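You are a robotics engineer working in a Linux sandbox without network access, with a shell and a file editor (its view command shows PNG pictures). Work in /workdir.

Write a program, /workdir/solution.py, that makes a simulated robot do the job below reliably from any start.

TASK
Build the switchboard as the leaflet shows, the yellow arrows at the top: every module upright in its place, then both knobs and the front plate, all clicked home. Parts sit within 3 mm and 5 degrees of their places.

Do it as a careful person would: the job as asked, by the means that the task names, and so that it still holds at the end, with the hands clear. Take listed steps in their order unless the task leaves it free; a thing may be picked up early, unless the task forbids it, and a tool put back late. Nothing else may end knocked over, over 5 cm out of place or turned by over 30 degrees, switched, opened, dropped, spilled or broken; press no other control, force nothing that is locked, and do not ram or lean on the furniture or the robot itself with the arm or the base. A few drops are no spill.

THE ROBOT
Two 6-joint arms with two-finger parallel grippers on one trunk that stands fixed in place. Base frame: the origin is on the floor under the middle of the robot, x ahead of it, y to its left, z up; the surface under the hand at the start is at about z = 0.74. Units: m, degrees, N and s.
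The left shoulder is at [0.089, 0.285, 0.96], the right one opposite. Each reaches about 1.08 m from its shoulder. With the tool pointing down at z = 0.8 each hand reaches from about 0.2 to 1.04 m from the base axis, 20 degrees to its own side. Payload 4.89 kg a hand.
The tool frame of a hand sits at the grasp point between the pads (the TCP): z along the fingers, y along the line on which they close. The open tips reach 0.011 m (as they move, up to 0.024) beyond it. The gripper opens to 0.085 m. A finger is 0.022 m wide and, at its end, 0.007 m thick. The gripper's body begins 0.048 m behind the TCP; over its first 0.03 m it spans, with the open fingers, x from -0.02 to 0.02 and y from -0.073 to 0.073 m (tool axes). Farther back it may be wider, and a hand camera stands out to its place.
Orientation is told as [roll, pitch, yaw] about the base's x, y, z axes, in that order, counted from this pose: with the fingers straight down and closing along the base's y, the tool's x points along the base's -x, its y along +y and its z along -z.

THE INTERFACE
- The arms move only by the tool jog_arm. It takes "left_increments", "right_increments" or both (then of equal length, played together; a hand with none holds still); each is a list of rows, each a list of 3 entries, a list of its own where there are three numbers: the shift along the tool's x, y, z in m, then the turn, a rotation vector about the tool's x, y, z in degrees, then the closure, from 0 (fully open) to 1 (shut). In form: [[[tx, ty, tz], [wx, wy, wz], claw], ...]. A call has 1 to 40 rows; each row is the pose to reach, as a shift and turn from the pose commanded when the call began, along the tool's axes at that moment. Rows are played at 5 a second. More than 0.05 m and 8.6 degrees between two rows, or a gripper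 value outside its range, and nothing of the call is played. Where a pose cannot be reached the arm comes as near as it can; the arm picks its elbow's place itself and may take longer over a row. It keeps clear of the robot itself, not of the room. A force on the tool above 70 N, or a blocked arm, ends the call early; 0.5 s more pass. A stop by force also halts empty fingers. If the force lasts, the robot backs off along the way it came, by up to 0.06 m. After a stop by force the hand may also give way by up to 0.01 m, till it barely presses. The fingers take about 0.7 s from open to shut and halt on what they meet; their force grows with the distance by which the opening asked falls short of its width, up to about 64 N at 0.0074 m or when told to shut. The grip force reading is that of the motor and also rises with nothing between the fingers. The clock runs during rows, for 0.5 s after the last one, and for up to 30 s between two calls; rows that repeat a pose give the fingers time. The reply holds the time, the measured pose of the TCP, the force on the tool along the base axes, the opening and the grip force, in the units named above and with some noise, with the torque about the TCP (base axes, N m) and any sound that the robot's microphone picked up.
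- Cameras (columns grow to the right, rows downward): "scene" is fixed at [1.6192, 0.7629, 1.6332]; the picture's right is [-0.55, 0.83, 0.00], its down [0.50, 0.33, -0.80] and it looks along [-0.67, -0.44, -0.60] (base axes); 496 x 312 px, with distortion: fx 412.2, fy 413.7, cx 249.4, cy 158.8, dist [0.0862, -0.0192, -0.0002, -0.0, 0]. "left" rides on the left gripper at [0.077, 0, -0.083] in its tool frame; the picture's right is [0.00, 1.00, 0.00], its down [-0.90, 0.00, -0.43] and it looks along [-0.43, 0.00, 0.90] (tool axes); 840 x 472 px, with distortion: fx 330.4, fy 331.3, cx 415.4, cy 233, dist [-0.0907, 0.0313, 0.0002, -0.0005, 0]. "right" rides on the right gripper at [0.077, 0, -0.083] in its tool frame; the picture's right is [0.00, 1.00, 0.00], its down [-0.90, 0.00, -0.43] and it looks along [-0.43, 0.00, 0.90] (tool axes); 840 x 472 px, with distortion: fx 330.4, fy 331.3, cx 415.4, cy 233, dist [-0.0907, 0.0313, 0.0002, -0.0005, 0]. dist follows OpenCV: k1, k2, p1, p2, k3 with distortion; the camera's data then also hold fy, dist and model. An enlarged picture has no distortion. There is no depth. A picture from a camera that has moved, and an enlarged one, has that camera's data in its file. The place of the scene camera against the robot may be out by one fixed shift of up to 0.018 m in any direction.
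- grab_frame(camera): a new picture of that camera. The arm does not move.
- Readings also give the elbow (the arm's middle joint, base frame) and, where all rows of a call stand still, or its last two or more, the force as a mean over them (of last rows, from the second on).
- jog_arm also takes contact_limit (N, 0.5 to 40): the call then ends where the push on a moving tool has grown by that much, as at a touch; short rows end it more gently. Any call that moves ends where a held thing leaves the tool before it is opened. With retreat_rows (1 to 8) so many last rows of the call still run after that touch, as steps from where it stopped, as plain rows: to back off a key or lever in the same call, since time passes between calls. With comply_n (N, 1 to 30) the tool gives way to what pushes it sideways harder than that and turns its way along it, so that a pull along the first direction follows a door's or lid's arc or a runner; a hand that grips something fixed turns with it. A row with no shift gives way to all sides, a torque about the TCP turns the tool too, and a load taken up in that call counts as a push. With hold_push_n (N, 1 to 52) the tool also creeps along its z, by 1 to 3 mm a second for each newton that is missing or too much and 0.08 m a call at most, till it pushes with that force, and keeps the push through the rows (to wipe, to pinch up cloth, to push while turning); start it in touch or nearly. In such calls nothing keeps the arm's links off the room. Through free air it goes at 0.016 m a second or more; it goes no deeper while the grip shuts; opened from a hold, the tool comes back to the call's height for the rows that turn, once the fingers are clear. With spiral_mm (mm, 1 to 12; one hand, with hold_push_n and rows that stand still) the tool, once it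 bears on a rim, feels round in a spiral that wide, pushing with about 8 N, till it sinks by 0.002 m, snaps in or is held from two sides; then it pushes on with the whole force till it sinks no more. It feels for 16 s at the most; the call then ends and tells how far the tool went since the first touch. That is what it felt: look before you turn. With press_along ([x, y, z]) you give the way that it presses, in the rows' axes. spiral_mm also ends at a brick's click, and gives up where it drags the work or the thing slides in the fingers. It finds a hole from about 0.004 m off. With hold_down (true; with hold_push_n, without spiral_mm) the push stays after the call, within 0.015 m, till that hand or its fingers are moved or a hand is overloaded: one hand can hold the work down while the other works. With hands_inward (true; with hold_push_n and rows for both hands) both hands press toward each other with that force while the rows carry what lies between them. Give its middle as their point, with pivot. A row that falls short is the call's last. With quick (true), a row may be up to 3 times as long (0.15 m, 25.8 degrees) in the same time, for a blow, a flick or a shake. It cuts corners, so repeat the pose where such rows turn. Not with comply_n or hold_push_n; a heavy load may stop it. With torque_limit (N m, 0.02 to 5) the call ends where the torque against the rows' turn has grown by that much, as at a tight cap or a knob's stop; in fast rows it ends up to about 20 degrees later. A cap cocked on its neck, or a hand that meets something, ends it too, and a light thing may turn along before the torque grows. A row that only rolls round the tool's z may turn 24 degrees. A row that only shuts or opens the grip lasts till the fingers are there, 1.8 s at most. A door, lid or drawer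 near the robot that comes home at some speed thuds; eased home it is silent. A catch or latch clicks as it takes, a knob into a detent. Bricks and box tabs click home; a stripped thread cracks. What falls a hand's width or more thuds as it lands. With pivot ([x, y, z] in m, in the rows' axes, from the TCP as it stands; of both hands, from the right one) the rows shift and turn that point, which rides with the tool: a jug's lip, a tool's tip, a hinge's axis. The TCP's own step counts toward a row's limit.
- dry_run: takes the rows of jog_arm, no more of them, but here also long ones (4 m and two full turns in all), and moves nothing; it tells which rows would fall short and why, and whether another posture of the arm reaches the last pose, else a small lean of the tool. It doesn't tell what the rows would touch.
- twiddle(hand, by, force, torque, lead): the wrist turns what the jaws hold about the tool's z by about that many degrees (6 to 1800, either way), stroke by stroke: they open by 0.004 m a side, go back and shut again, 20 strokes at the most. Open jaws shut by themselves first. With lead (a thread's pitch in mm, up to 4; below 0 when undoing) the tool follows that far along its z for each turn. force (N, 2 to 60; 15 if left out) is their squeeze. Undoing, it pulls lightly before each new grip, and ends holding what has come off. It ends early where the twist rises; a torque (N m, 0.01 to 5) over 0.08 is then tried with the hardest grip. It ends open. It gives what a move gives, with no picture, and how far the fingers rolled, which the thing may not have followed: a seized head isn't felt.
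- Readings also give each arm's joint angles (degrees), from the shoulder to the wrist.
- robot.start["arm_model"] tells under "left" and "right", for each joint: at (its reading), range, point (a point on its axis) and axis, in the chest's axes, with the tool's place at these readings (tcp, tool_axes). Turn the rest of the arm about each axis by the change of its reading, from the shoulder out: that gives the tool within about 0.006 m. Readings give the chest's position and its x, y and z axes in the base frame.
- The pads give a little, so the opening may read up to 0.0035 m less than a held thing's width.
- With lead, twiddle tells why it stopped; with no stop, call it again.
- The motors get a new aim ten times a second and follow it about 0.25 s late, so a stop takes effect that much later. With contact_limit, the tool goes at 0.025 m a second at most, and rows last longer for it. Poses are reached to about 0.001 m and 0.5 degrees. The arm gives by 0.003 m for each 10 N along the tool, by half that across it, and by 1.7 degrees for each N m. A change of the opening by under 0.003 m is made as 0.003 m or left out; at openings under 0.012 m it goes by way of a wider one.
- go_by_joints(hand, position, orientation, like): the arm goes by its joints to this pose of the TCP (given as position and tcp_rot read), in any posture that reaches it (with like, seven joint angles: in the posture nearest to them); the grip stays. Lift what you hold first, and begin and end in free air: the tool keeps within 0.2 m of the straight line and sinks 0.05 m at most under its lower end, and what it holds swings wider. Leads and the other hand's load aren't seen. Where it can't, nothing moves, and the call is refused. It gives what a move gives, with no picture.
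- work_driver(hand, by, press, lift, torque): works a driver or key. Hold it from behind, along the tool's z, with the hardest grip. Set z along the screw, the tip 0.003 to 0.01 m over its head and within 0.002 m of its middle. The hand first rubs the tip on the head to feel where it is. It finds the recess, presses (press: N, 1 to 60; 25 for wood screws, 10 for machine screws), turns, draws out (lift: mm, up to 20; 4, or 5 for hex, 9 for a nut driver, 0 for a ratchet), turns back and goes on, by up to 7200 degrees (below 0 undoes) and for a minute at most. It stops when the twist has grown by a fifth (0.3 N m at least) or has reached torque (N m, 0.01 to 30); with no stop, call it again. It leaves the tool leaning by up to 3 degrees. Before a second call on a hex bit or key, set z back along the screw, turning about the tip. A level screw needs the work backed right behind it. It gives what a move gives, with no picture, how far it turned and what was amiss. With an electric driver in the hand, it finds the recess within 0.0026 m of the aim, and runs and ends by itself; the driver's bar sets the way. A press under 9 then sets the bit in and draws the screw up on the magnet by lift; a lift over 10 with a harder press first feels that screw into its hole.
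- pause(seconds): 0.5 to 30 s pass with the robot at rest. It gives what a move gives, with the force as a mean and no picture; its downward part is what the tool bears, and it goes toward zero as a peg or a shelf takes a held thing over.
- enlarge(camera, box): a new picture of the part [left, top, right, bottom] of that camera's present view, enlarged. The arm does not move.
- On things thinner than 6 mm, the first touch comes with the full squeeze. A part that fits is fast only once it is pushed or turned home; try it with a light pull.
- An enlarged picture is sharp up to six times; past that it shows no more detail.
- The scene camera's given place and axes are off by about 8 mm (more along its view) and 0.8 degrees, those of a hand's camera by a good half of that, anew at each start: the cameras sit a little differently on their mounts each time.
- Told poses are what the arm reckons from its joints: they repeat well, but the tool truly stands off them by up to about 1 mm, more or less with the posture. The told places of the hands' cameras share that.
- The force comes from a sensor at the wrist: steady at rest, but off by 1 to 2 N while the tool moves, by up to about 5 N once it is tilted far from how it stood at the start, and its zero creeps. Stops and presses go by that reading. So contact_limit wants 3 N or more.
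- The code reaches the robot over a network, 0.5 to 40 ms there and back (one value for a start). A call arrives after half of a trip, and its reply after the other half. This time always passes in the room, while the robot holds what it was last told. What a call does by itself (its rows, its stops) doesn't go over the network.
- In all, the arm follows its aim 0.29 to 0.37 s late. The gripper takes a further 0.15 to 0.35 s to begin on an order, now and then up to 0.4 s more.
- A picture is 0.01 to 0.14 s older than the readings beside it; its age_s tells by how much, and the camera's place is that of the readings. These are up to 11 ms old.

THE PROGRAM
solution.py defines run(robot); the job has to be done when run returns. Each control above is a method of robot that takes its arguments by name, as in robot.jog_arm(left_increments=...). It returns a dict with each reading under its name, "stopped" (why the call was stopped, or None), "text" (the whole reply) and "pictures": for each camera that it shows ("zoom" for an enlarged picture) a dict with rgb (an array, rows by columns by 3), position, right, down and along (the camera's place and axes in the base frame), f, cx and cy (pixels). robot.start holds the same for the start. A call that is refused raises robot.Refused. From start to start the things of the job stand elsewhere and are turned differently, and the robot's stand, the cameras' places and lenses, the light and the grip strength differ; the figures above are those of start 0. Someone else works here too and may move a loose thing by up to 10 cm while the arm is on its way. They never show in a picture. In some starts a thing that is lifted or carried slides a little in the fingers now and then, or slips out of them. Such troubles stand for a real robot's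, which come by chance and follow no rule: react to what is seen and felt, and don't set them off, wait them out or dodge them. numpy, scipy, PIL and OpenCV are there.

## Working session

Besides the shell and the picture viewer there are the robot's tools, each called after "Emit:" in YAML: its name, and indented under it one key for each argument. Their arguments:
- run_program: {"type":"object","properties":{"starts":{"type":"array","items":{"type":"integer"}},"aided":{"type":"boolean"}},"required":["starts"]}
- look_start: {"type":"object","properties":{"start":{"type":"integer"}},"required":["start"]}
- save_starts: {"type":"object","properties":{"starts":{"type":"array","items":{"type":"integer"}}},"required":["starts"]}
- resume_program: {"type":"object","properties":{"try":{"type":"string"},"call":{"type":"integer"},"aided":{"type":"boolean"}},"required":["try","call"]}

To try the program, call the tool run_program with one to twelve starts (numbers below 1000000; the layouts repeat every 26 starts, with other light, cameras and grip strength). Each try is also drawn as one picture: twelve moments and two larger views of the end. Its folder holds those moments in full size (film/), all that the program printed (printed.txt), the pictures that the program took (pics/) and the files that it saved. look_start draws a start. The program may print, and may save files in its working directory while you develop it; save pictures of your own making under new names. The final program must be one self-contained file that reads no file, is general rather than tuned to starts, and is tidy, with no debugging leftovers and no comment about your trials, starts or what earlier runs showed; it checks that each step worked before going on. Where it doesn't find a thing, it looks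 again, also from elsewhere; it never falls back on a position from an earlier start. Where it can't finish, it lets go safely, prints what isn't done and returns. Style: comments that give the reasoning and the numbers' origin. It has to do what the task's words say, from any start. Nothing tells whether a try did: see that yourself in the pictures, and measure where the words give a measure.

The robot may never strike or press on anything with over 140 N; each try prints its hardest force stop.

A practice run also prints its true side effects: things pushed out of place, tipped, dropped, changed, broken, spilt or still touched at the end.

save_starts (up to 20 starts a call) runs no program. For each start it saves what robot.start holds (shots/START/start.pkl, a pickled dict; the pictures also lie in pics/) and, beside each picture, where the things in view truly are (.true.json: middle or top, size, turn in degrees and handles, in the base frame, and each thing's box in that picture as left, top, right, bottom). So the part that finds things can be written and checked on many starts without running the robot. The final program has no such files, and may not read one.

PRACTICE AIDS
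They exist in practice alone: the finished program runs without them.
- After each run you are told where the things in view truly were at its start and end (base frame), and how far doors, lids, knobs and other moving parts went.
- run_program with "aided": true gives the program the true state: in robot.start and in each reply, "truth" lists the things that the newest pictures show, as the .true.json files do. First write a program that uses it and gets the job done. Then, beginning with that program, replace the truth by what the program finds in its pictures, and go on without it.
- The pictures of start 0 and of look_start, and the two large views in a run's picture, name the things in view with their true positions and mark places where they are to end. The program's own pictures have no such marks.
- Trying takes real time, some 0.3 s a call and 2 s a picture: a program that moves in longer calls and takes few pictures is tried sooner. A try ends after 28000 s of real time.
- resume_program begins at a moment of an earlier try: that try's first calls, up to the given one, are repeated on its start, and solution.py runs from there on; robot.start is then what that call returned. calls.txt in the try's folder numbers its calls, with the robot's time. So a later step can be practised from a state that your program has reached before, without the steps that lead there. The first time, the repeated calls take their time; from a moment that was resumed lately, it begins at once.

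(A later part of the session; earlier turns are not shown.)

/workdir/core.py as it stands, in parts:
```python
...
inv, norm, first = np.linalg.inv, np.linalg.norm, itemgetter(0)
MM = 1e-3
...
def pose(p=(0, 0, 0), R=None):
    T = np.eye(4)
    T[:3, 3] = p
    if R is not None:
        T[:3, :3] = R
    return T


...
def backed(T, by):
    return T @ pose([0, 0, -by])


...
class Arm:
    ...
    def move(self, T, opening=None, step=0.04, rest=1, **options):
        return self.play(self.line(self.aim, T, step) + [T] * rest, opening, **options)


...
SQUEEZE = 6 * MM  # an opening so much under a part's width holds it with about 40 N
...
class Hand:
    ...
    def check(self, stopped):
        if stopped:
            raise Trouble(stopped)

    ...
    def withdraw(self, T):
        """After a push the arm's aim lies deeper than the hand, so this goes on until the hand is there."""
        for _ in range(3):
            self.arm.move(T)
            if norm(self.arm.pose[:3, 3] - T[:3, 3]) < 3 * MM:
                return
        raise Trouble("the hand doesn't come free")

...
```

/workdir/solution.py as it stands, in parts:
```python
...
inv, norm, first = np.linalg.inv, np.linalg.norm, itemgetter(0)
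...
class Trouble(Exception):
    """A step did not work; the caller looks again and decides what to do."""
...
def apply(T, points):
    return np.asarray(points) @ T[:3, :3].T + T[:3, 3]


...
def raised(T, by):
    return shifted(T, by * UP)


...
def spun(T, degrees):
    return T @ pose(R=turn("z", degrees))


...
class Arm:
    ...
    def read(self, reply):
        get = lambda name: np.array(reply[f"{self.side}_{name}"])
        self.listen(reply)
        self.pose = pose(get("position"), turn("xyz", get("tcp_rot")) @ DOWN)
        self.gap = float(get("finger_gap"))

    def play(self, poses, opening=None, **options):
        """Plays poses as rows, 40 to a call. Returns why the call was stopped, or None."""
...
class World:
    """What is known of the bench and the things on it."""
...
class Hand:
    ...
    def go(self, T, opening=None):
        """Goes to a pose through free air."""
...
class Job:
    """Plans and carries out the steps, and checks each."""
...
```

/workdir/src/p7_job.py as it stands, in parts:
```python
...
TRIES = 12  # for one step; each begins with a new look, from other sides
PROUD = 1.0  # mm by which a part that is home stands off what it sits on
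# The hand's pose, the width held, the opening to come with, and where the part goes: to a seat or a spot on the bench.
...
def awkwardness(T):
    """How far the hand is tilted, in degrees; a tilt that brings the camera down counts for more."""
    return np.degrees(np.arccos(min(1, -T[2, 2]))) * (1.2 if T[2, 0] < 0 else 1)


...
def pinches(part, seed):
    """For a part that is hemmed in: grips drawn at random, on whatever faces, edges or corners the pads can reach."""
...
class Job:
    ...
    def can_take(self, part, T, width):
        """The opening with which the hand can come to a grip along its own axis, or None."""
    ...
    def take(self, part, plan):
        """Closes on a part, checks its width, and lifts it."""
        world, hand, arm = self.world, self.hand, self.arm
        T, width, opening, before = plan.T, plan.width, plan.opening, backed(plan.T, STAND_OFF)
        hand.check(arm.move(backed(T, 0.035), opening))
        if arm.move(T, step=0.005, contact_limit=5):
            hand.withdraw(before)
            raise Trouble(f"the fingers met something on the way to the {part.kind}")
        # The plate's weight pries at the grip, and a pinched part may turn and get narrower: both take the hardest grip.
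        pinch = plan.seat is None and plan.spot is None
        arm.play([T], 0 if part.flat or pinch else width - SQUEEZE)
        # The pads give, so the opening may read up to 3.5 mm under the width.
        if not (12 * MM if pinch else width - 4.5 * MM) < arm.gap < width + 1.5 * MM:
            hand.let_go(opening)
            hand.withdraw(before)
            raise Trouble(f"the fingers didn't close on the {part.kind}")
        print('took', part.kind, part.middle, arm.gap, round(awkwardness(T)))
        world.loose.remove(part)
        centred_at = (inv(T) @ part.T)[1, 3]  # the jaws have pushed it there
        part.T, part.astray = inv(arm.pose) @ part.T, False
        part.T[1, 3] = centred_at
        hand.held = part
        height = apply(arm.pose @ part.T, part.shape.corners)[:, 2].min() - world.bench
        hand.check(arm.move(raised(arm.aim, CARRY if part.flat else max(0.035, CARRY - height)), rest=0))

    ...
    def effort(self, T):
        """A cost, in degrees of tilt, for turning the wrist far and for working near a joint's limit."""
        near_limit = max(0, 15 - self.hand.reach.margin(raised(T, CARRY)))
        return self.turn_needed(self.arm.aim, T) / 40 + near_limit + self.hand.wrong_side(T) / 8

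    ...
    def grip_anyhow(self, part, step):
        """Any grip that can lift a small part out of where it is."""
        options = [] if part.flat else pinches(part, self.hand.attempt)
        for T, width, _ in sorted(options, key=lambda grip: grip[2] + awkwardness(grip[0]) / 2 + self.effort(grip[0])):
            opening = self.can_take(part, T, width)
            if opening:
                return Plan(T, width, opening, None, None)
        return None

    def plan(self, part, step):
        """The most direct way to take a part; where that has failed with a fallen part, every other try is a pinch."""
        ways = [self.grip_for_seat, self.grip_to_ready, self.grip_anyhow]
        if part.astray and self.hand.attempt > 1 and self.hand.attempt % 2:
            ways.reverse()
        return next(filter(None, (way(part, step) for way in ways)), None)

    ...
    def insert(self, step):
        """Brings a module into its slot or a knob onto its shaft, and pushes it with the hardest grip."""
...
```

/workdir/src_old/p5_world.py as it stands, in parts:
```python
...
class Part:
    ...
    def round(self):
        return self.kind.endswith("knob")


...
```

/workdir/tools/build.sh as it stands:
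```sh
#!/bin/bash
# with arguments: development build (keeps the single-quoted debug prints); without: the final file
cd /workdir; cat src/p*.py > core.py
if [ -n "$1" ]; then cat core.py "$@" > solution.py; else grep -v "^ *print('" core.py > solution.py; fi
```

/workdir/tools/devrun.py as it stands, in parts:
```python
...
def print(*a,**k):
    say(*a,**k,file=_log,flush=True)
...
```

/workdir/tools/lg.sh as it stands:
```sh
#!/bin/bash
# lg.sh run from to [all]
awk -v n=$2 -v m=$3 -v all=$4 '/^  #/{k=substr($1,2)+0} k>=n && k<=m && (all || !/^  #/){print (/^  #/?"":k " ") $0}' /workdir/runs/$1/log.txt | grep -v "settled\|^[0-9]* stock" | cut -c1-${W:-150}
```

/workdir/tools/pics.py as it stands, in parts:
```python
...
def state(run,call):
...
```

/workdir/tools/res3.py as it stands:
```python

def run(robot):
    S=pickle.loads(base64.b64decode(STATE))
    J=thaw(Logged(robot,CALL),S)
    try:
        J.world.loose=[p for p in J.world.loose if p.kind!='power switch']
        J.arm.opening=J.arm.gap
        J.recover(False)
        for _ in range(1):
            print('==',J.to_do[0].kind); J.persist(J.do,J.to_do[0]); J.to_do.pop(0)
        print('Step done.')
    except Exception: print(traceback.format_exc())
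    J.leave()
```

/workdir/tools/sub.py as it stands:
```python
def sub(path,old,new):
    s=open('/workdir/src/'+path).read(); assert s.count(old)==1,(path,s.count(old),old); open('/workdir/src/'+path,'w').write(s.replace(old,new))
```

```bash
cd /workdir && cat > tools/mkstate.sh <<'E'
#!/bin/bash
# mkstate.sh pkl call
python3 -c "
import base64;open('/workdir/tools/state.py','w').write('\nCALL=$2\nSTATE=%r\n'%base64.b64encode(open('$1','rb').read()))"
E
chmod +x tools/mkstate.sh; tools/mkstate.sh runs/027_start72/s11_231.pkl 240; tools/build.sh tools/devrun.py tools/state.py tools/res3.py; python3 -c "import ast;ast.parse(open('solution.py').read())"
```

```text
(no output)
```

Emit:
resume_program:
  try: "026_start72"
  call: 240

```text
start 72: the program ran to its end; ended at 628 s after 79 calls; force stops 0; side effects: none; picture: runs/028_start72/film.png
truly, at the start (base frame, m): switchboard box middle [0.843, 0.093, 0.763], turned 77.0 degrees; two-way switch middle [0.547, 0.215, 0.758], turned 150.0 degrees; light switch middle [0.64, 0.256, 0.758], turned -168.0 degrees; light switch middle [0.533, 0.086, 0.758], turned -156.0 degrees; light switch middle [0.673, 0.053, 0.758], turned 180.0 degrees; bell push middle [0.7, 0.318, 0.751], turned -57.0 degrees; two-way switch middle [0.391, 0.159, 0.758], turned 169.0 degrees; fan regulator middle [0.799, 0.328, 0.762], turned 19.0 degrees; light switch middle [0.6, -0.044, 0.758], turned 165.0 degrees; light switch middle [0.536, 0.281, 0.751], turned -88.0 degrees; light dimmer middle [0.901, 0.25, 0.762], turned -60.0 degrees; five-pin insert middle [0.327, 0.247, 0.756], turned -82.0 degrees; power switch middle [0.489, 0.196, 0.758], turned 173.0 degrees; phone charger insert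 middle [0.44, 0.053, 0.75], turned -1.0 degrees; five-pin insert middle [0.66, 0.187, 0.756], turned -70.0 degrees; white fan knob middle [1.001, 0.342, 0.748], turned -16.0 degrees
truly, at the end (base frame, m): switchboard box middle [0.817, 0.107, 0.763], turned 77.0 degrees; two-way switch middle [0.74, 0.067, 0.783], turned 77.0 degrees; light switch middle [0.755, 0.132, 0.783], turned 77.0 degrees; light switch middle [0.75, 0.111, 0.783], turned 77.0 degrees; light switch middle [0.745, 0.089, 0.783], turned 77.0 degrees; bell push middle [0.76, 0.154, 0.783], turned 77.0 degrees; two-way switch middle [0.766, 0.176, 0.783], turned 77.0 degrees; fan regulator middle [0.807, 0.063, 0.787], turned 77.0 degrees; light switch middle [0.815, 0.096, 0.783], turned 77.0 degrees; light switch middle [0.82, 0.118, 0.783], turned 77.0 degrees; light dimmer middle [0.827, 0.15, 0.787], turned 77.0 degrees; five-pin insert middle [0.871, 0.048, 0.781], turned 77.0 degrees; power switch middle [0.879, 0.081, 0.783], turned 77.0 degrees; phone charger insert middle [0.44, 0.053, 0.75], turned -1.0 degrees; five-pin insert middle [0.66, 0.187, 0.756], turned -70.0 degrees; white fan knob middle [1.001, 0.342, 0.748], turned -16.0 degrees
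```

```bash
cd /workdir && tools/lg.sh 028_start72 240 400 | grep -v "^[0-9]* box\|seen\|held" ; grep -B3 -A2 "hold_push_n': 6" runs/028_start72/log.txt | cut -c1-200
```

```text
254 astray power switch [0.8977 0.1402 0.7855] [0.8883 0.137  0.7648] [0.7913 0.5937 0.1465] 0.66 0.82 3508
254 recover True []
254 == power switch
256 way [  2. -26.   0.] 2.723978737356747
256 drag [-0.2897  1.1446 20.3855] 0 347.034259248364
261 Trouble: the power switch had to be dragged free
275 astray power switch [0.9002 0.1374 0.7855] [0.8899 0.1349 0.7648] [0.8457 0.5113 0.153 ] 0.51 0.8 3839
275 recover True []
280 took power switch [0.89   0.1348 0.7648] 0.022 30
285 put 0.16401387385933663
294 took power switch [0.4992 0.2205 0.762 ] 0.022 48
299 put -0.4807135397026929
306 took power switch [0.5003 0.2201 0.758 ] 0.0448 0
311 proud 1.4063578032632584
313 pushed -2.393642196736656
316 Step done.
  #257 499.7 8 [0.031  0.0014 0.0374]  [0.888, 0.1383, 0.8592] [0.1, 0.0, -13.2] F [0.5, -0.2, -0.8] [0.03, 0.07, 0.01] 0.0 46.1
  #258 501.0 3 [-0.0001  0.      0.0403]  [0.8879, 0.1387, 0.8185] [-0.1, -0.1, -12.8] F [0.1, -0.2, -0.6] [0.01, 0.03, 0.01] 0.0 46.0
  #259 502.3 5 [0.    0.    0.015] {'contact_limit': 4} [0.8883, 0.1383, 0.8136] [-0.1, -0.1, -12.8] F [0.0, -0.5, 0.2] [0.07, 0.02, 0.01] 0.0 45.6 stopped in row 4 (left hand): the force on the tool 
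  #260 504.9 10 [-0.0077 -0.0249  0.0001] {'hold_push_n': 6} [0.89, 0.1124, 0.812] [-0.1, -0.1, -12.8] F [0.4, 1.0, -1.1] [-0.16, 0.06, 0.01] 0.0 46.0
  #261 506.2 3 [-0.0001 -0.0001 -0.05  ]  [0.8901, 0.1124, 0.8613] [-0.1, -0.1, -12.8] F [0.4, 0.6, -0.3] [-0.11, 0.06, -0.03] 0.0 46.5
Trouble: the power switch had to be dragged free
```

```bash
cd /workdir && tools/mkstate.sh runs/027_start72/s11_231.pkl 323; tools/build.sh tools/devrun.py tools/state.py tools/res3.py
```

```text
(no output)
```

Emit:
resume_program:
  try: "026_start72"
  call: 323

```text
start 72: the program ran to its end; ended at 815 s after 54 calls; force stops 0; side effects: none; picture: runs/029_start72/film.png
truly, at the start (base frame, m): switchboard box middle [0.843, 0.093, 0.763], turned 77.0 degrees; two-way switch middle [0.547, 0.215, 0.758], turned 150.0 degrees; light switch middle [0.64, 0.256, 0.758], turned -168.0 degrees; light switch middle [0.533, 0.086, 0.758], turned -156.0 degrees; light switch middle [0.673, 0.053, 0.758], turned 180.0 degrees; bell push middle [0.7, 0.318, 0.751], turned -57.0 degrees; two-way switch middle [0.391, 0.159, 0.758], turned 169.0 degrees; fan regulator middle [0.799, 0.328, 0.762], turned 19.0 degrees; light switch middle [0.6, -0.044, 0.758], turned 165.0 degrees; light switch middle [0.536, 0.281, 0.751], turned -88.0 degrees; light dimmer middle [0.901, 0.25, 0.762], turned -60.0 degrees; five-pin insert middle [0.327, 0.247, 0.756], turned -82.0 degrees; power switch middle [0.489, 0.196, 0.758], turned 173.0 degrees; phone charger insert middle [0.44, 0.053, 0.75], turned -1.0 degrees; five-pin insert middle [0.66, 0.187, 0.756], turned -70.0 degrees; white fan knob middle [1.001, 0.342, 0.748], turned -16.0 degrees
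truly, at the end (base frame, m): switchboard box middle [0.817, 0.107, 0.763], turned 77.0 degrees; two-way switch middle [0.74, 0.067, 0.783], turned 77.0 degrees; light switch middle [0.755, 0.133, 0.783], turned 77.0 degrees; light switch middle [0.75, 0.111, 0.783], turned 77.0 degrees; light switch middle [0.745, 0.089, 0.783], turned 77.0 degrees; bell push middle [0.76, 0.155, 0.783], turned 77.0 degrees; two-way switch middle [0.765, 0.176, 0.783], turned 77.0 degrees; fan regulator middle [0.807, 0.063, 0.787], turned 77.0 degrees; light switch middle [0.814, 0.096, 0.783], turned 77.0 degrees; light switch middle [0.819, 0.118, 0.783], turned 77.0 degrees; light dimmer middle [0.827, 0.151, 0.787], turned 77.0 degrees; five-pin insert middle [0.871, 0.048, 0.781], turned 77.0 degrees; power switch middle [0.878, 0.081, 0.783], turned 77.0 degrees; phone charger insert middle [0.44, 0.053, 0.75], turned -1.0 degrees; five-pin insert middle [0.66, 0.187, 0.756], turned -70.0 degrees; white fan knob middle [1.001, 0.342, 0.748], turned -16.0 degrees
```

```bash
cd /workdir && tools/lg.sh 029_start72 323 700 | grep -v "^[0-9]* box\|seen\|held" | head -50; grep -B1 "hold_push_n': 6" runs/029_start72/log.txt | cut -c1-200
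```

```text
337 astray power switch [0.8716 0.0849 0.7855] [0.877  0.0928 0.7614] [0.0021 0.0099 0.9999] 0.62 0.81 3707
337 recover True []
337 == power switch
339 way [12. 18.  0.] 3.1068549555245406
339 drag [-1.0666  0.3818 16.4503] 0 347.19397140535887
345 Trouble: the power switch had to be dragged free
359 astray power switch [0.8877 0.1001 0.7805] [0.8882 0.1137 0.761 ] [ 0.0006 -0.001   1.    ] 0.85 0.76 5115
359 recover True []
364 took power switch [0.8882 0.1137 0.761 ] 0.0448 0
369 proud 1.5334248648529725
371 pushed -3.166575135147065
374 Step done.
  #342 741.5 5 [-0.     0.     0.015] {'contact_limit': 4} [0.876, 0.0928, 0.8017] [-0.1, 0.1, -12.7] F [-0.2, -0.2, 1.3] [0.01, 0.03, 0.02] 0.0 45.7 stopped in row 5 (left hand): the force on the too
  #343 744.0 9 [-0.0077  0.0202 -0.    ] {'hold_push_n': 6} [0.8877, 0.1099, 0.8011] [-0.2, -0.1, -12.7] F [-0.7, -2.3, 6.5] [-0.11, 0.04, -0.01] 0.0 53.0
```

```bash
cd /workdir && cat > tools/inbox.py <<'E'

# practice only: lets modules fall through the open windows
def _rng(J):
    if not hasattr(J,'rng'): J.rng=np.random.default_rng(int(J.world.box[0,3]*1e7)); J.dropped=Counter()
    return J.rng
_lower=Job.lower_onto
def lower_onto(J,seat):
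    hand,load=J.hand,J.hand.held
    r=_rng(J); n=18-len(J.to_do)
    if not J.dropped[n] and n in (2,3,4,8,9,12,13) and r.random()<0.8:
        J.dropped[n]+=1
        S=seat.copy(); S[0,3]=r.uniform(seat[0,3],0.055); S[1,3]+=r.choice([-1,1])*r.uniform(0.006,0.016)
        S=raised(J.world.box@spun(S,r.normal(0,25)),0.053)
        try: hand.go(S@inv(load.T))
        except Trouble: return _lower(J,seat)
        J.arm.play([J.arm.aim],J.arm.gap+0.012); J.hand.held=None; J.arm.play([J.arm.aim])
        raise Trouble(f'TEST DROP {load.kind}')
    return _lower(J,seat)
Job.lower_onto=lower_onto
_do=Job.do
def do(J,step):
    if len(J.to_do)<=4: raise SystemError('enough')
    return _do(J,step)
Job.do=do
_fa=World.find_astray
def find_astray(W,kind,views,spot):
    n=len(W.loose); _fa(W,kind,views,spot)
    if len(W.loose)>n:
        p=W.loose[-1]; L=inv(W.box)@p.T; c=apply(L,p.shape.corners)*1e3
        print('INBOX' if c[:,2].min()<12 and abs(c[:,0]).max()<86 and abs(c[:,1]).max()<104 else 'ontop',c.min(0).round(),c.max(0).round(),'len',L[:3,1].round(2),'up',L[:3,2].round(2))
World.find_astray=find_astray
E
tools/build.sh tools/devrun.py tools/inbox.py; python3 -c "import ast;ast.parse(open('solution.py').read())"
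```

```text
(no output)
```

Emit:
run_program:
  starts: [52,53,55,56,60,62]

```text
start 52: the program ran to its end; ended at 1609 s after 669 calls; force stops 0; side effects: none; picture: runs/030_start52/film.png
truly, at the start (base frame, m): switchboard box middle [0.863, 0.237, 0.763], turned 179.0 degrees; two-way switch middle [0.575, 0.314, 0.758], turned 167.0 degrees; light switch middle [0.716, 0.324, 0.758], turned -165.0 degrees; light switch middle [0.559, 0.22, 0.758], turned -151.0 degrees; light switch middle [0.778, 0.05, 0.758], turned 171.0 degrees; bell push middle [0.31, 0.224, 0.751], turned -45.0 degrees; two-way switch middle [0.495, 0.216, 0.751], turned 34.0 degrees; fan regulator middle [0.677, 0.163, 0.762], turned -84.0 degrees; light switch middle [0.609, 0.008, 0.758], turned -178.0 degrees; light switch middle [0.523, 0.313, 0.758], turned 155.0 degrees; light dimmer middle [0.514, -0.011, 0.762], turned 109.0 degrees; five-pin insert middle [0.645, 0.233, 0.756], turned -92.0 degrees; power switch middle [0.428, 0.243, 0.758], turned -179.0 degrees; phone charger insert middle [0.701, -0.058, 0.75], turned -97.0 degrees; five-pin insert middle [0.371, 0.146, 0.756], turned 64.0 degrees; white fan knob middle [1.024, 0.296, 0.748], turned -63.0 degrees
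truly, at the end (base frame, m): switchboard box middle [0.865, 0.286, 0.763], turned -180.0 degrees; two-way switch middle [0.922, 0.221, 0.783], turned -179.0 degrees; light switch middle [0.5, 0.219, 0.758], turned -180.0 degrees; light switch middle [0.877, 0.22, 0.783], turned -180.0 degrees; light switch middle [0.854, 0.22, 0.783], turned -179.0 degrees; bell push middle [0.832, 0.22, 0.783], turned -180.0 degrees; two-way switch middle [0.809, 0.22, 0.783], turned -180.0 degrees; fan regulator middle [0.91, 0.287, 0.787], turned -180.0 degrees; light switch middle [0.899, 0.22, 0.783], turned -180.0 degrees; light switch middle [0.87, 0.292, 0.765], turned 87.0 degrees; light dimmer middle [0.514, -0.011, 0.762], turned 109.0 degrees; five-pin insert middle [0.645, 0.233, 0.756], turned -92.0 degrees; power switch middle [0.428, 0.243, 0.758], turned -179.0 degrees; phone charger insert middle [0.701, -0.058, 0.75], turned -97.0 degrees; five-pin insert middle [0.371, 0.146, 0.756], turned 64.0 degrees; white fan knob middle [1.024, 0.296, 0.748], turned -63.0 degrees

start 53: the program ran to its end; ended at 2538 s after 955 calls; force stops 0; side effects: none; picture: runs/030_start53/film.png
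truly, at the start (base frame, m): switchboard box middle [0.86, 0.078, 0.763], turned -170.0 degrees; two-way switch middle [0.561, 0.28, 0.758], turned 142.0 degrees; light switch middle [0.69, 0.298, 0.751], turned 177.0 degrees; light switch middle [0.504, 0.184, 0.758], turned 169.0 degrees; light switch middle [0.667, 0.105, 0.758], turned 139.0 degrees; bell push middle [0.545, -0.056, 0.751], turned -29.0 degrees; two-way switch middle [0.386, 0.136, 0.751], turned 30.0 degrees; fan regulator middle [0.373, 0.284, 0.762], turned 138.0 degrees; light switch middle [0.547, 0.037, 0.751], turned 92.0 degrees; light switch middle [0.489, 0.307, 0.758], turned -158.0 degrees; light dimmer middle [0.618, -0.027, 0.762], turned -84.0 degrees; five-pin insert middle [0.568, 0.126, 0.756], turned 154.0 degrees; power switch middle [0.452, 0.193, 0.758], turned 168.0 degrees; phone charger insert middle [0.691, 0.179, 0.75], turned 47.0 degrees; five-pin insert middle [0.843, 0.277, 0.756], turned -81.0 degrees; white fan knob middle [0.902, 0.252, 0.748], turned -173.0 degrees
truly, at the end (base frame, m): switchboard box middle [0.829, 0.092, 0.763], turned -170.0 degrees; two-way switch middle [0.896, 0.038, 0.783], turned -169.0 degrees; light switch middle [0.811, 0.077, 0.754], turned -114.0 degrees; light switch middle [0.852, 0.03, 0.783], turned -170.0 degrees; light switch middle [0.83, 0.026, 0.783], turned -170.0 degrees; bell push middle [0.808, 0.021, 0.783], turned -170.0 degrees; two-way switch middle [0.785, 0.017, 0.783], turned -170.0 degrees; fan regulator middle [0.873, 0.101, 0.787], turned -170.0 degrees; light switch middle [0.84, 0.095, 0.783], turned -170.0 degrees; light switch middle [0.874, 0.034, 0.783], turned -169.0 degrees; light dimmer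 middle [0.618, -0.027, 0.762], turned -84.0 degrees; five-pin insert middle [0.568, 0.126, 0.756], turned 154.0 degrees; power switch middle [0.452, 0.193, 0.758], turned 168.0 degrees; phone charger insert middle [0.691, 0.179, 0.75], turned 47.0 degrees; five-pin insert middle [0.843, 0.277, 0.756], turned -81.0 degrees; white fan knob middle [0.902, 0.252, 0.748], turned -173.0 degrees

start 55: the program ran to its end; ended at 1064 s after 532 calls; force stops 0; side effects: none; picture: runs/030_start55/film.png
truly, at the start (base frame, m): switchboard box middle [0.805, 0.212, 0.763], turned 179.0 degrees; two-way switch middle [0.649, 0.194, 0.758], turned -153.0 degrees; light switch middle [0.675, 0.284, 0.758], turned 160.0 degrees; light switch middle [0.479, 0.069, 0.758], turned -164.0 degrees; light switch middle [0.78, -0.038, 0.758], turned 167.0 degrees; bell push middle [0.407, 0.047, 0.751], turned 41.0 degrees; two-way switch middle [0.386, 0.169, 0.751], turned -44.0 degrees; fan regulator middle [0.605, 0.294, 0.762], turned -129.0 degrees; light switch middle [0.579, 0.16, 0.758], turned 152.0 degrees; light switch middle [0.524, 0.334, 0.758], turned -168.0 degrees; light dimmer middle [0.756, 0.039, 0.762], turned 65.0 degrees; five-pin insert middle [0.438, 0.315, 0.756], turned -73.0 degrees; power switch middle [0.477, 0.222, 0.758], turned 147.0 degrees; phone charger insert middle [0.849, 0.052, 0.75], turned -18.0 degrees; five-pin insert middle [0.546, -0.032, 0.756], turned -79.0 degrees; white fan knob middle [0.959, 0.225, 0.748], turned -82.0 degrees
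truly, at the end (base frame, m): switchboard box middle [0.815, 0.212, 0.763], turned 179.0 degrees; two-way switch middle [0.87, 0.145, 0.783], turned 179.0 degrees; light switch middle [0.826, 0.211, 0.783], turned 179.0 degrees; light switch middle [0.803, 0.212, 0.783], turned 179.0 degrees; light switch middle [0.825, 0.145, 0.783], turned 179.0 degrees; bell push middle [0.78, 0.146, 0.783], turned 179.0 degrees; two-way switch middle [0.757, 0.146, 0.783], turned 179.0 degrees; fan regulator middle [0.86, 0.211, 0.787], turned 179.0 degrees; light switch middle [0.802, 0.146, 0.783], turned 179.0 degrees; light switch middle [0.847, 0.145, 0.783], turned 179.0 degrees; light dimmer middle [0.77, 0.212, 0.787], turned 179.0 degrees; five-pin insert middle [0.438, 0.315, 0.756], turned -73.0 degrees; power switch middle [0.827, 0.277, 0.783], turned 179.0 degrees; phone charger insert middle [0.804, 0.278, 0.781], turned 179.0 degrees; five-pin insert middle [0.861, 0.277, 0.781], turned 179.0 degrees; white fan knob middle [0.959, 0.225, 0.748], turned -82.0 degrees

start 56: the program ran to its end; ended at 2146 s after 795 calls; force stops 0; side effects: none; picture: runs/030_start56/film.png
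truly, at the start (base frame, m): switchboard box middle [0.82, 0.233, 0.763], turned -178.0 degrees; two-way switch middle [0.657, 0.2, 0.758], turned 151.0 degrees; light switch middle [0.685, 0.344, 0.758], turned -171.0 degrees; light switch middle [0.512, 0.158, 0.751], turned -52.0 degrees; light switch middle [0.683, 0.067, 0.758], turned -169.0 degrees; bell push middle [0.395, 0.045, 0.751], turned -61.0 degrees; two-way switch middle [0.562, 0.245, 0.751], turned -94.0 degrees; fan regulator middle [0.82, 0.05, 0.762], turned -179.0 degrees; light switch middle [0.585, 0.051, 0.758], turned -161.0 degrees; light switch middle [0.49, 0.23, 0.758], turned 146.0 degrees; light dimmer middle [0.438, 0.343, 0.762], turned -168.0 degrees; five-pin insert middle [0.293, 0.308, 0.756], turned -96.0 degrees; power switch middle [0.44, 0.268, 0.758], turned 175.0 degrees; phone charger insert middle [0.58, 0.183, 0.75], turned -171.0 degrees; five-pin insert middle [0.584, 0.335, 0.756], turned 77.0 degrees; white fan knob middle [0.928, 0.391, 0.748], turned -163.0 degrees
truly, at the end (base frame, m): switchboard box middle [0.822, 0.232, 0.763], turned -177.0 degrees; two-way switch middle [0.881, 0.169, 0.783], turned -178.0 degrees; light switch middle [0.814, 0.166, 0.783], turned -177.0 degrees; light switch middle [0.784, 0.232, 0.759], turned -77.0 degrees; light switch middle [0.836, 0.167, 0.783], turned -177.0 degrees; bell push middle [0.791, 0.165, 0.783], turned -178.0 degrees; two-way switch middle [0.769, 0.164, 0.783], turned -177.0 degrees; fan regulator middle [0.867, 0.234, 0.787], turned -177.0 degrees; light switch middle [0.859, 0.168, 0.783], turned -177.0 degrees; light switch middle [0.833, 0.233, 0.783], turned -177.0 degrees; light dimmer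 middle [0.438, 0.343, 0.762], turned -168.0 degrees; five-pin insert middle [0.293, 0.308, 0.756], turned -96.0 degrees; power switch middle [0.44, 0.268, 0.758], turned 175.0 degrees; phone charger insert middle [0.58, 0.183, 0.75], turned -171.0 degrees; five-pin insert middle [0.584, 0.335, 0.756], turned 77.0 degrees; white fan knob middle [0.928, 0.391, 0.748], turned -163.0 degrees

start 60: the program ran to its end; ended at 2195 s after 884 calls; force stops 0; side effects: none; picture: runs/030_start60/film.png
truly, at the start (base frame, m): switchboard box middle [0.84, 0.177, 0.763], turned -175.0 degrees; two-way switch middle [0.525, 0.269, 0.751], turned -6.0 degrees; light switch middle [0.585, 0.288, 0.758], turned 166.0 degrees; light switch middle [0.523, 0.139, 0.758], turned 170.0 degrees; light switch middle [0.695, 0.071, 0.751], turned -129.0 degrees; bell push middle [0.31, 0.232, 0.751], turned -28.0 degrees; two-way switch middle [0.406, 0.089, 0.758], turned 174.0 degrees; fan regulator middle [0.405, 0.331, 0.762], turned -115.0 degrees; light switch middle [0.575, 0.191, 0.758], turned 170.0 degrees; light switch middle [0.531, 0.351, 0.758], turned 175.0 degrees; light dimmer middle [0.765, 0.356, 0.762], turned 45.0 degrees; five-pin insert middle [0.603, 0.381, 0.756], turned -58.0 degrees; power switch middle [0.418, 0.259, 0.758], turned 154.0 degrees; phone charger insert middle [0.653, 0.188, 0.75], turned -125.0 degrees; five-pin insert middle [0.577, -0.03, 0.756], turned -152.0 degrees; white fan knob middle [0.998, 0.377, 0.748], turned 165.0 degrees
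truly, at the end (base frame, m): switchboard box middle [0.845, 0.176, 0.763], turned -175.0 degrees; two-way switch middle [0.795, 0.105, 0.783], turned -175.0 degrees; light switch middle [0.862, 0.111, 0.783], turned -175.0 degrees; light switch middle [0.856, 0.177, 0.783], turned -175.0 degrees; light switch middle [0.834, 0.175, 0.783], turned -175.0 degrees; bell push middle [0.817, 0.107, 0.783], turned -175.0 degrees; two-way switch middle [0.907, 0.115, 0.783], turned -175.0 degrees; fan regulator middle [0.89, 0.18, 0.787], turned -175.0 degrees; light switch middle [0.84, 0.109, 0.783], turned -175.0 degrees; light switch middle [0.885, 0.113, 0.783], turned -175.0 degrees; light dimmer middle [0.8, 0.172, 0.787], turned -175.0 degrees; five-pin insert middle [0.603, 0.381, 0.756], turned -58.0 degrees; power switch middle [0.791, 0.23, 0.762], turned -105.0 degrees; phone charger insert middle [0.653, 0.188, 0.75], turned -125.0 degrees; five-pin insert middle [0.883, 0.246, 0.781], turned -175.0 degrees; white fan knob middle [0.998, 0.377, 0.748], turned 165.0 degrees

start 62: the program ran to its end; ended at 1787 s after 791 calls; force stops 0; side effects: none; picture: runs/030_start62/film.png
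truly, at the start (base frame, m): switchboard box middle [0.857, 0.153, 0.763], turned 96.0 degrees; two-way switch middle [0.652, 0.205, 0.758], turned -166.0 degrees; light switch middle [0.654, 0.315, 0.758], turned -168.0 degrees; light switch middle [0.481, 0.037, 0.758], turned -149.0 degrees; light switch middle [0.578, 0.143, 0.758], turned 144.0 degrees; bell push middle [0.775, 0.319, 0.751], turned 79.0 degrees; two-way switch middle [0.406, 0.153, 0.758], turned 163.0 degrees; fan regulator middle [0.697, 0.138, 0.762], turned -165.0 degrees; light switch middle [0.627, 0.064, 0.751], turned -32.0 degrees; light switch middle [0.593, 0.318, 0.751], turned -162.0 degrees; light dimmer middle [0.53, 0.23, 0.762], turned -20.0 degrees; five-pin insert middle [0.402, 0.3, 0.756], turned 115.0 degrees; power switch middle [0.45, 0.228, 0.758], turned -177.0 degrees; phone charger insert middle [0.848, 0.304, 0.75], turned 149.0 degrees; five-pin insert middle [0.305, 0.143, 0.756], turned 2.0 degrees; white fan knob middle [1.034, 0.296, 0.748], turned -164.0 degrees
truly, at the end (base frame, m): switchboard box middle [0.839, 0.162, 0.763], turned 97.0 degrees; two-way switch middle [0.767, 0.21, 0.783], turned 97.0 degrees; light switch middle [0.778, 0.121, 0.783], turned 97.0 degrees; light switch middle [0.84, 0.151, 0.783], turned 97.0 degrees; light switch middle [0.775, 0.143, 0.783], turned 97.0 degrees; bell push middle [0.769, 0.188, 0.783], turned 97.0 degrees; two-way switch middle [0.78, 0.098, 0.783], turned 97.0 degrees; fan regulator middle [0.845, 0.118, 0.787], turned 97.0 degrees; light switch middle [0.772, 0.165, 0.783], turned 97.0 degrees; light switch middle [0.838, 0.174, 0.783], turned 97.0 degrees; light dimmer middle [0.834, 0.207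, 0.787], turned 97.0 degrees; five-pin insert middle [0.402, 0.3, 0.756], turned 115.0 degrees; power switch middle [0.901, 0.17, 0.765], turned -16.0 degrees; phone charger insert middle [0.848, 0.304, 0.75], turned 149.0 degrees; five-pin insert middle [0.91, 0.126, 0.782], turned 97.0 degrees; white fan knob middle [1.034, 0.296, 0.748], turned -164.0 degrees
```

```bash
cd /workdir; cat > tools/ib.py <<'E'
import sys,glob,re
for d in sorted(sum([glob.glob(f'/workdir/runs/{a}*') for a in sys.argv[1:]],[])):
    print(d.split('/')[-1]); step=0; out=[]; call=0; last=None
    for l in open(d+'/log.txt'):
        l=l.strip('\n')
        if l.startswith('  #'): call=l.split()[0][1:]
        elif l.startswith('=='):
            step+=1
            if out: print('  ',' '.join(out)); out=[]
        elif l.startswith('Trouble: TEST'): out.append(f'[{step} @{call}]')
        elif l.startswith(('INBOX','ontop')):
            v=[float(x) for x in re.findall(r'-?\d+\.\d*',l)]
            k='top' if l[0]=='o' else 'END' if abs(v[8])>0.9 else 'FOOT' if v[11]>0.9 else 'FACE' if v[11]<-0.9 else 'SIDE' if v[5]<29 else 'TILT'
            import math
            a=v[9:11] if k=='END' else v[6:8]
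            s=k if k=='top' else f'{k}(x{v[0]:.0f}:{v[3]:.0f} y{v[1]:.0f}:{v[4]:.0f} z{v[5]:.0f} a{math.degrees(math.atan2(a[1],a[0]))%180:.0f})'
            out.append(s if s!=last else '='); last=s
        elif l.startswith('Trouble'):
            out.append(next((b for a,b in [('dragged','drag'),('no way to take','noway'),('left the tool','slip'),('slipped','slip'),('met something','met'),("didn't close",'noclose'),('to be seen','unseen'),("isn't where",'moved'),('force','FORCE')] if a in l),l[9:50]))
        elif l.startswith('took') and out: out.append('took@'+call)
        elif l.startswith('Not done'): out.append(l[:22])
    print('  ',' '.join(out))
E
python3 tools/ib.py 030
```

```text
030_start52
   moved took@74
   [2 @94] top took@113 took@125
   [3 @144] END(x12:57 y53:92 z52 a144) took@163 took@177
   [8 @293] END(x-23:17 y-19:4 z49 a0) drag END(x-23:17 y-18:4 z49 a0) drag END(x-24:16 y-19:4 z49 a0) drag END(x-25:16 y-20:3 z49 a3) drag END(x-25:16 y-19:4 z49 a3) drag END(x-23:18 y-18:5 z49 a2) drag END(x-25:17 y-18:4 z49 a3) drag END(x-25:15 y-16:6 z49 a1) drag took@565 took@577 the light switch doesn't go in END(x-24:16 y-16:7 z49 a178) drag END(x-25:16 y-16:6 z49 a1) drag Not done (too many tri
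030_start53
   [2 @66] FOOT(x-31:15 y58:82 z38 a177) drag FOOT(x-10:35 y58:81 z38 a178) took@107
   [3 @126] top took@145 took@157
   [4 @176] END(x9:51 y49:79 z49 a20) drag END(x8:51 y50:80 z49 a19) noway END(x8:52 y50:80 z49 a20) noway END(x9:51 y50:80 z49 a20) noway END(x7:52 y52:84 z51 a19) noway END(x9:51 y49:80 z49 a20) noway END(x9:51 y50:80 z49 a20) noway END(x10:52 y50:80 z49 a20) took@348 took@362 took@374
   [8 @474] took@485 took@497
   [9 @542] top moved unseen unseen unseen unseen unseen = moved unseen unseen unseen unseen Not done (too many tri
030_start55
   [2 @55] top took@74 took@86
   [4 @120] END(x27:69 y48:77 z49 a16) took@139 slip took@154
   [8 @254] top took@273 took@285
   [9 @317] = took@336 took@348
   [12 @397] END(x2:43 y-87:-56 z48 a19) took@416 took@430 took@442
   [13 @487] top took@506 took@518
   Not done (enough): fiv
030_start56
   [3 @71] END(x22:65 y56:82 z49 a168) took@90 took@104
   [4 @123] top took@142 took@154
   [8 @254] END(x17:58 y-10:17 z48 a12) took@295 took@309 took@321
   [9 @352] top noway unseen unseen unseen unseen = noway unseen unseen unseen unseen unseen Not done (too many tri
030_start60
   [2 @56] top took@75 took@87
   [3 @106] END(x12:54 y61:85 z50 a175) took@147 took@161
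   [4 @192] top took@211 took@223
   [9 @376] = took@395 took@407
   [12 @457] unseen unseen unseen unseen unseen unseen unseen unseen unseen unseen unseen Not done (too many tri
030_start62
   the light switch doesn't sit as it was ta took@88
   [3 @107] top took@126 took@138
   noclose moved took@214
   slip = took@265
   [8 @297] END(x24:55 y-20:22 z48 a111) took@316 took@330 took@342
   [9 @373] top took@392 took@404 took@416
   slip took@445 took@457 took@469
   [12 @513] END(x-26:18 y-78:-45 z49 a153) drag END(x-24:19 y-78:-46 z49 a157) drag END(x-24:20 y-78:-46 z49 a156) drag END(x-23:20 y-78:-47 z49 a158) drag END(x-23:20 y-78:-46 z49 a158) drag END(x-25:18 y-73:-47 z49 a170) drag END(x-24:19 y-72:-46 z49 a169) noclose END(x-23:21 y-75:-44 z49 a159) noclose unseen END(x-22:21 y-76:-45 z49 a157) drag END(x-22:21 y-77:-45 z49 a157) drag Not done (too many tri
```

```bash
cd /workdir && tools/lg.sh 030_start60 457 475 | grep astray | head -5; tools/lg.sh 030_start56 352 400 | grep "astray\|ontop" | head -8;  tools/lg.sh 030_start53 542 590 | grep "astray\|ontop" | head -8; for r in "60 457" "56 352" "53 542"; do set -- $r; awk -v n=$2 '/^  #.* look/{k=substr($1,2)+0; if(k>n && c++<6) printf "%s ", k}' runs/030_start$1/log.txt; echo; done; cd tools; python3 pics.py x 4 0.55 030_start60:465 467 469 471 030_start56:360 362 364 366 030_start53:550 552 554 556
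```

```text
471 astray power switch [0.8091 0.2359 0.7599] [0.823  0.1864 0.7663] [-0.511  -0.8485 -0.1379] 0.4 0.68 84
471 astray power switch [0.7841 0.2359 0.7949] [0.7792 0.225  0.7597] [-0.9594  0.2191 -0.1777] -0.63 0.44 -2631
471 astray power switch [0.7991 0.2459 0.7799] [0.7834 0.2148 0.76  ] [-0.9738 -0.1804 -0.1382] -0.86 0.56 -1775
471 astray power switch [0.6641 0.2059 0.7499] [0.649  0.1814 0.7349] [ 0.731  -0.6478 -0.2145] -1.09 0.75 -145
366 astray light switch [0.8697 0.3062 0.7848] [0.8995 0.3292 0.7539] [ 0.8547  0.4491 -0.2605] 0.21 0.42 -873
366 astray light switch [0.8597 0.2962 0.8048] [0.8949 0.2749 0.7533] [-0.1415 -0.7267 -0.6722] 0.45 0.61 159
366 astray light switch [0.8497 0.2812 0.8248] [0.9053 0.3134 0.8815] [0.4866 0.3754 0.7888] -0.53 0.39 -414
366 astray light switch [0.8847 0.3162 0.7698] [0.9092 0.3006 0.7429] [ 0.8677 -0.4376 -0.2359] 0.13 0.49 -452
388 astray light switch [0.8075 0.3677 0.8248] [0.7987 0.4415 0.8049] [ 0.0193 -0.6981 -0.7157] 1.05 0.39 378
388 astray light switch [0.8325 0.3677 0.8298] [0.8313 0.4441 0.808 ] [ 0.2415 -0.6992 -0.6729] 1.31 0.43 937
388 astray light switch [0.7925 0.2227 0.8198] [0.8386 0.2254 0.7667] [ 0.3652 -0.9188  0.1496] 0.4 0.56 27
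388 astray light switch [0.8025 0.2377 0.7798] [0.7872 0.2543 0.7555] [-0.2667  0.9501  0.162 ] -0.63 0.36 -3352
556 astray light switch [0.8401 0.2212 0.83  ] [0.8547 0.3037 0.8517] [ 0.7659 -0.2218  0.6035] 1.87 0.4 1049
556 astray light switch [0.8101 0.0862 0.765 ] [0.8129 0.0748 0.7466] [-0.3915 -0.892   0.2259] -0.27 0.57 -1338
556 astray light switch [0.8501 0.2362 0.815 ] [0.8589 0.31   0.8452] [ 0.8209 -0.5709  0.0117] 2.0 0.67 2375
556 ontop [ -90. -227.   81.] [ -49. -187.  129.] len [0.14 0.13 0.98] up [-0.7   0.71  0.01]
572 astray light switch [0.8518 0.2219 0.75  ] [0.8801 0.1842 0.7497] [-0.3457  0.8387 -0.4208] -0.05 0.69 32
572 astray light switch [0.8318 0.3069 0.75  ] [0.8509 0.2802 0.733 ] [ 0.1297 -0.9537 -0.2715] -0.37 0.47 -722
572 astray light switch [0.8218 0.2119 0.75  ] [0.7695 0.151  0.7384] [ 0.1818 -0.7649  0.618 ] 0.0 0.0 0
572 astray light switch [0.7768 0.2019 0.75  ] [0.7587 0.1357 0.746 ] [ 0.7936  0.4907 -0.3598] -0.16 0.73 20
461 463 465 467 469 471 
356 358 360 362 364 366 
546 548 550 552 554 556 
```

View /workdir/view/a.png

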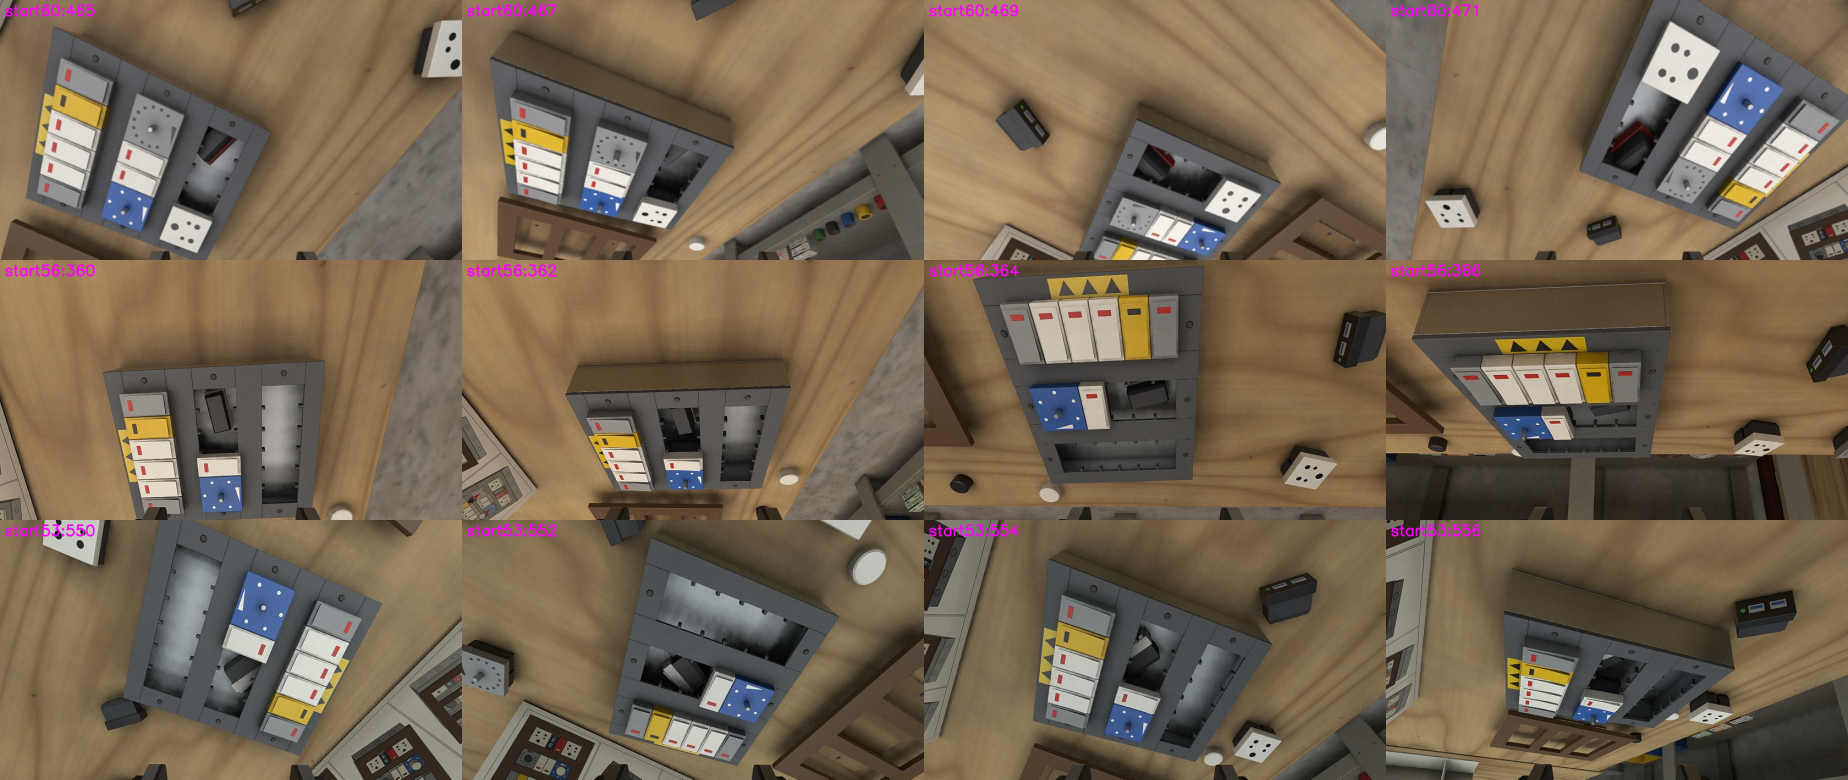

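```bash
cd /workdir && cat > /tmp/ed.py <<'E'
import sys; sys.path.insert(0,'/workdir/tools')
from sub import sub
sub('p7_job.py','''        """Any grip that can lift a small part out of where it is."""
        options = [] if part.flat else pinches(part, self.hand.attempt)
        for T, width, _ in sorted(options, key=lambda grip: grip[2] + awkwardness(grip[0]) / 2 + self.effort(grip[0])):
            opening = self.can_take(part, T, width)
''','''        """Any grip that can lift a small part out of where it is; at worst, with the fingertips down on what hems it in."""
        options = [] if part.flat else pinches(part, self.hand.attempt)
        options = sorted(options, key=lambda grip: grip[2] + awkwardness(grip[0]) / 2 + self.effort(grip[0]))
        for short, (T, width, _) in product((0, FEEL), options):
            opening = self.can_take(part, backed(T, short), width)
''')
sub('p7_job.py','''PROUD = 1.0''','''FEEL = 2.5 * MM  # how far short of a pinch the fingertips may meet something
PROUD = 1.0''')
sub('p7_job.py','''        hand.check(arm.move(backed(T, 0.035), opening))
        if arm.move(T, step=0.005, contact_limit=5):
            hand.withdraw(before)
            raise Trouble(f"the fingers met something on the way to the {part.kind}")
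        # The plate's weight pries at the grip, and a pinched part may turn and get narrower: both take the hardest grip.
        pinch = plan.seat is None and plan.spot is None
        arm.play([T], 0 if part.flat or pinch else width - SQUEEZE)
''','''        pinch = plan.seat is None and plan.spot is None
        hand.check(arm.move(backed(T, 0.035), opening))
        if arm.move(T, step=0.005, contact_limit=5):
            if not pinch or norm(arm.pose[:3, 3] - T[:3, 3]) > FEEL + 1.5 * MM:
                hand.withdraw(before)
                raise Trouble(f"the fingers met something on the way to the {part.kind}")
            T = arm.pose
        # The plate's weight pries at the grip, and a pinched part may turn and get narrower: both take the hardest grip.
        arm.play([T], 0 if part.flat or pinch else width - SQUEEZE)
''')
E
python3 /tmp/ed.py; tools/build.sh; cat tools/mock.py | head -30 | cut -c1-200
```

```text
"""planner test without vision: a kinematic stand-in for the robot"""
from vis import *
import core,time
np.set_printoptions(precision=3,suppress=True,linewidth=200)
START=pickle.load(open('/workdir/shots/0/start.pkl','rb'))
class Fake:
    start=START
def desc(T):
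    return f"[{T[0,3]:.3f} {T[1,3]:.3f} {T[2,3]:.3f} yaw {hand_yaw(T):.0f} pitch {np.degrees(np.arcsin(T[2,0])):.0f}]"
def mock(W,verbose=True):
    J=Job(Fake()); J.world=W; J.hand.world=W; A=J.arm; H=J.hand
    A.aim=A.pose=pose(HOME,DOWN); A.rows=0
    def play(poses,opening=None,**o):
        if opening is not None: A.opening=A.gap=opening
        A.rows+=len(poses)
        worst=min(H.reach.margin(P) for P in poses)
        if worst<-2: print('   OUT OF REACH',round(worst,1),desc(poses[-1]))
        A.aim=A.pose=poses[-1]
    A.play=play
    def approach(part,step):
        g=J.grip_for_seat(part,step) or J.grip_to_ready(part,step)
        if g is None: raise Trouble('no way to take '+part.kind+str(part.middle))
        return part,g
    J.approach=approach
    def take(part,g):
        T,width,opening=g[:3]
        H.go(backed(T,STAND_OFF),opening); A.move(T); A.gap=width
        if verbose>1 or part.flat or part.round: print('   take',part.kind,part.middle,desc(T),'margin',round(H.reach.margin(T)),('off',apply(inv(part.T),with_tips(T,width)).round(3)) if part.flat els
        W.loose.remove(part); part.T=inv(T)@part.T; H.held=part; A.move(raised(T,CARRY))
    def with_tips(T,w): return apply(T,[0,0,tip_reach(w)])
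```

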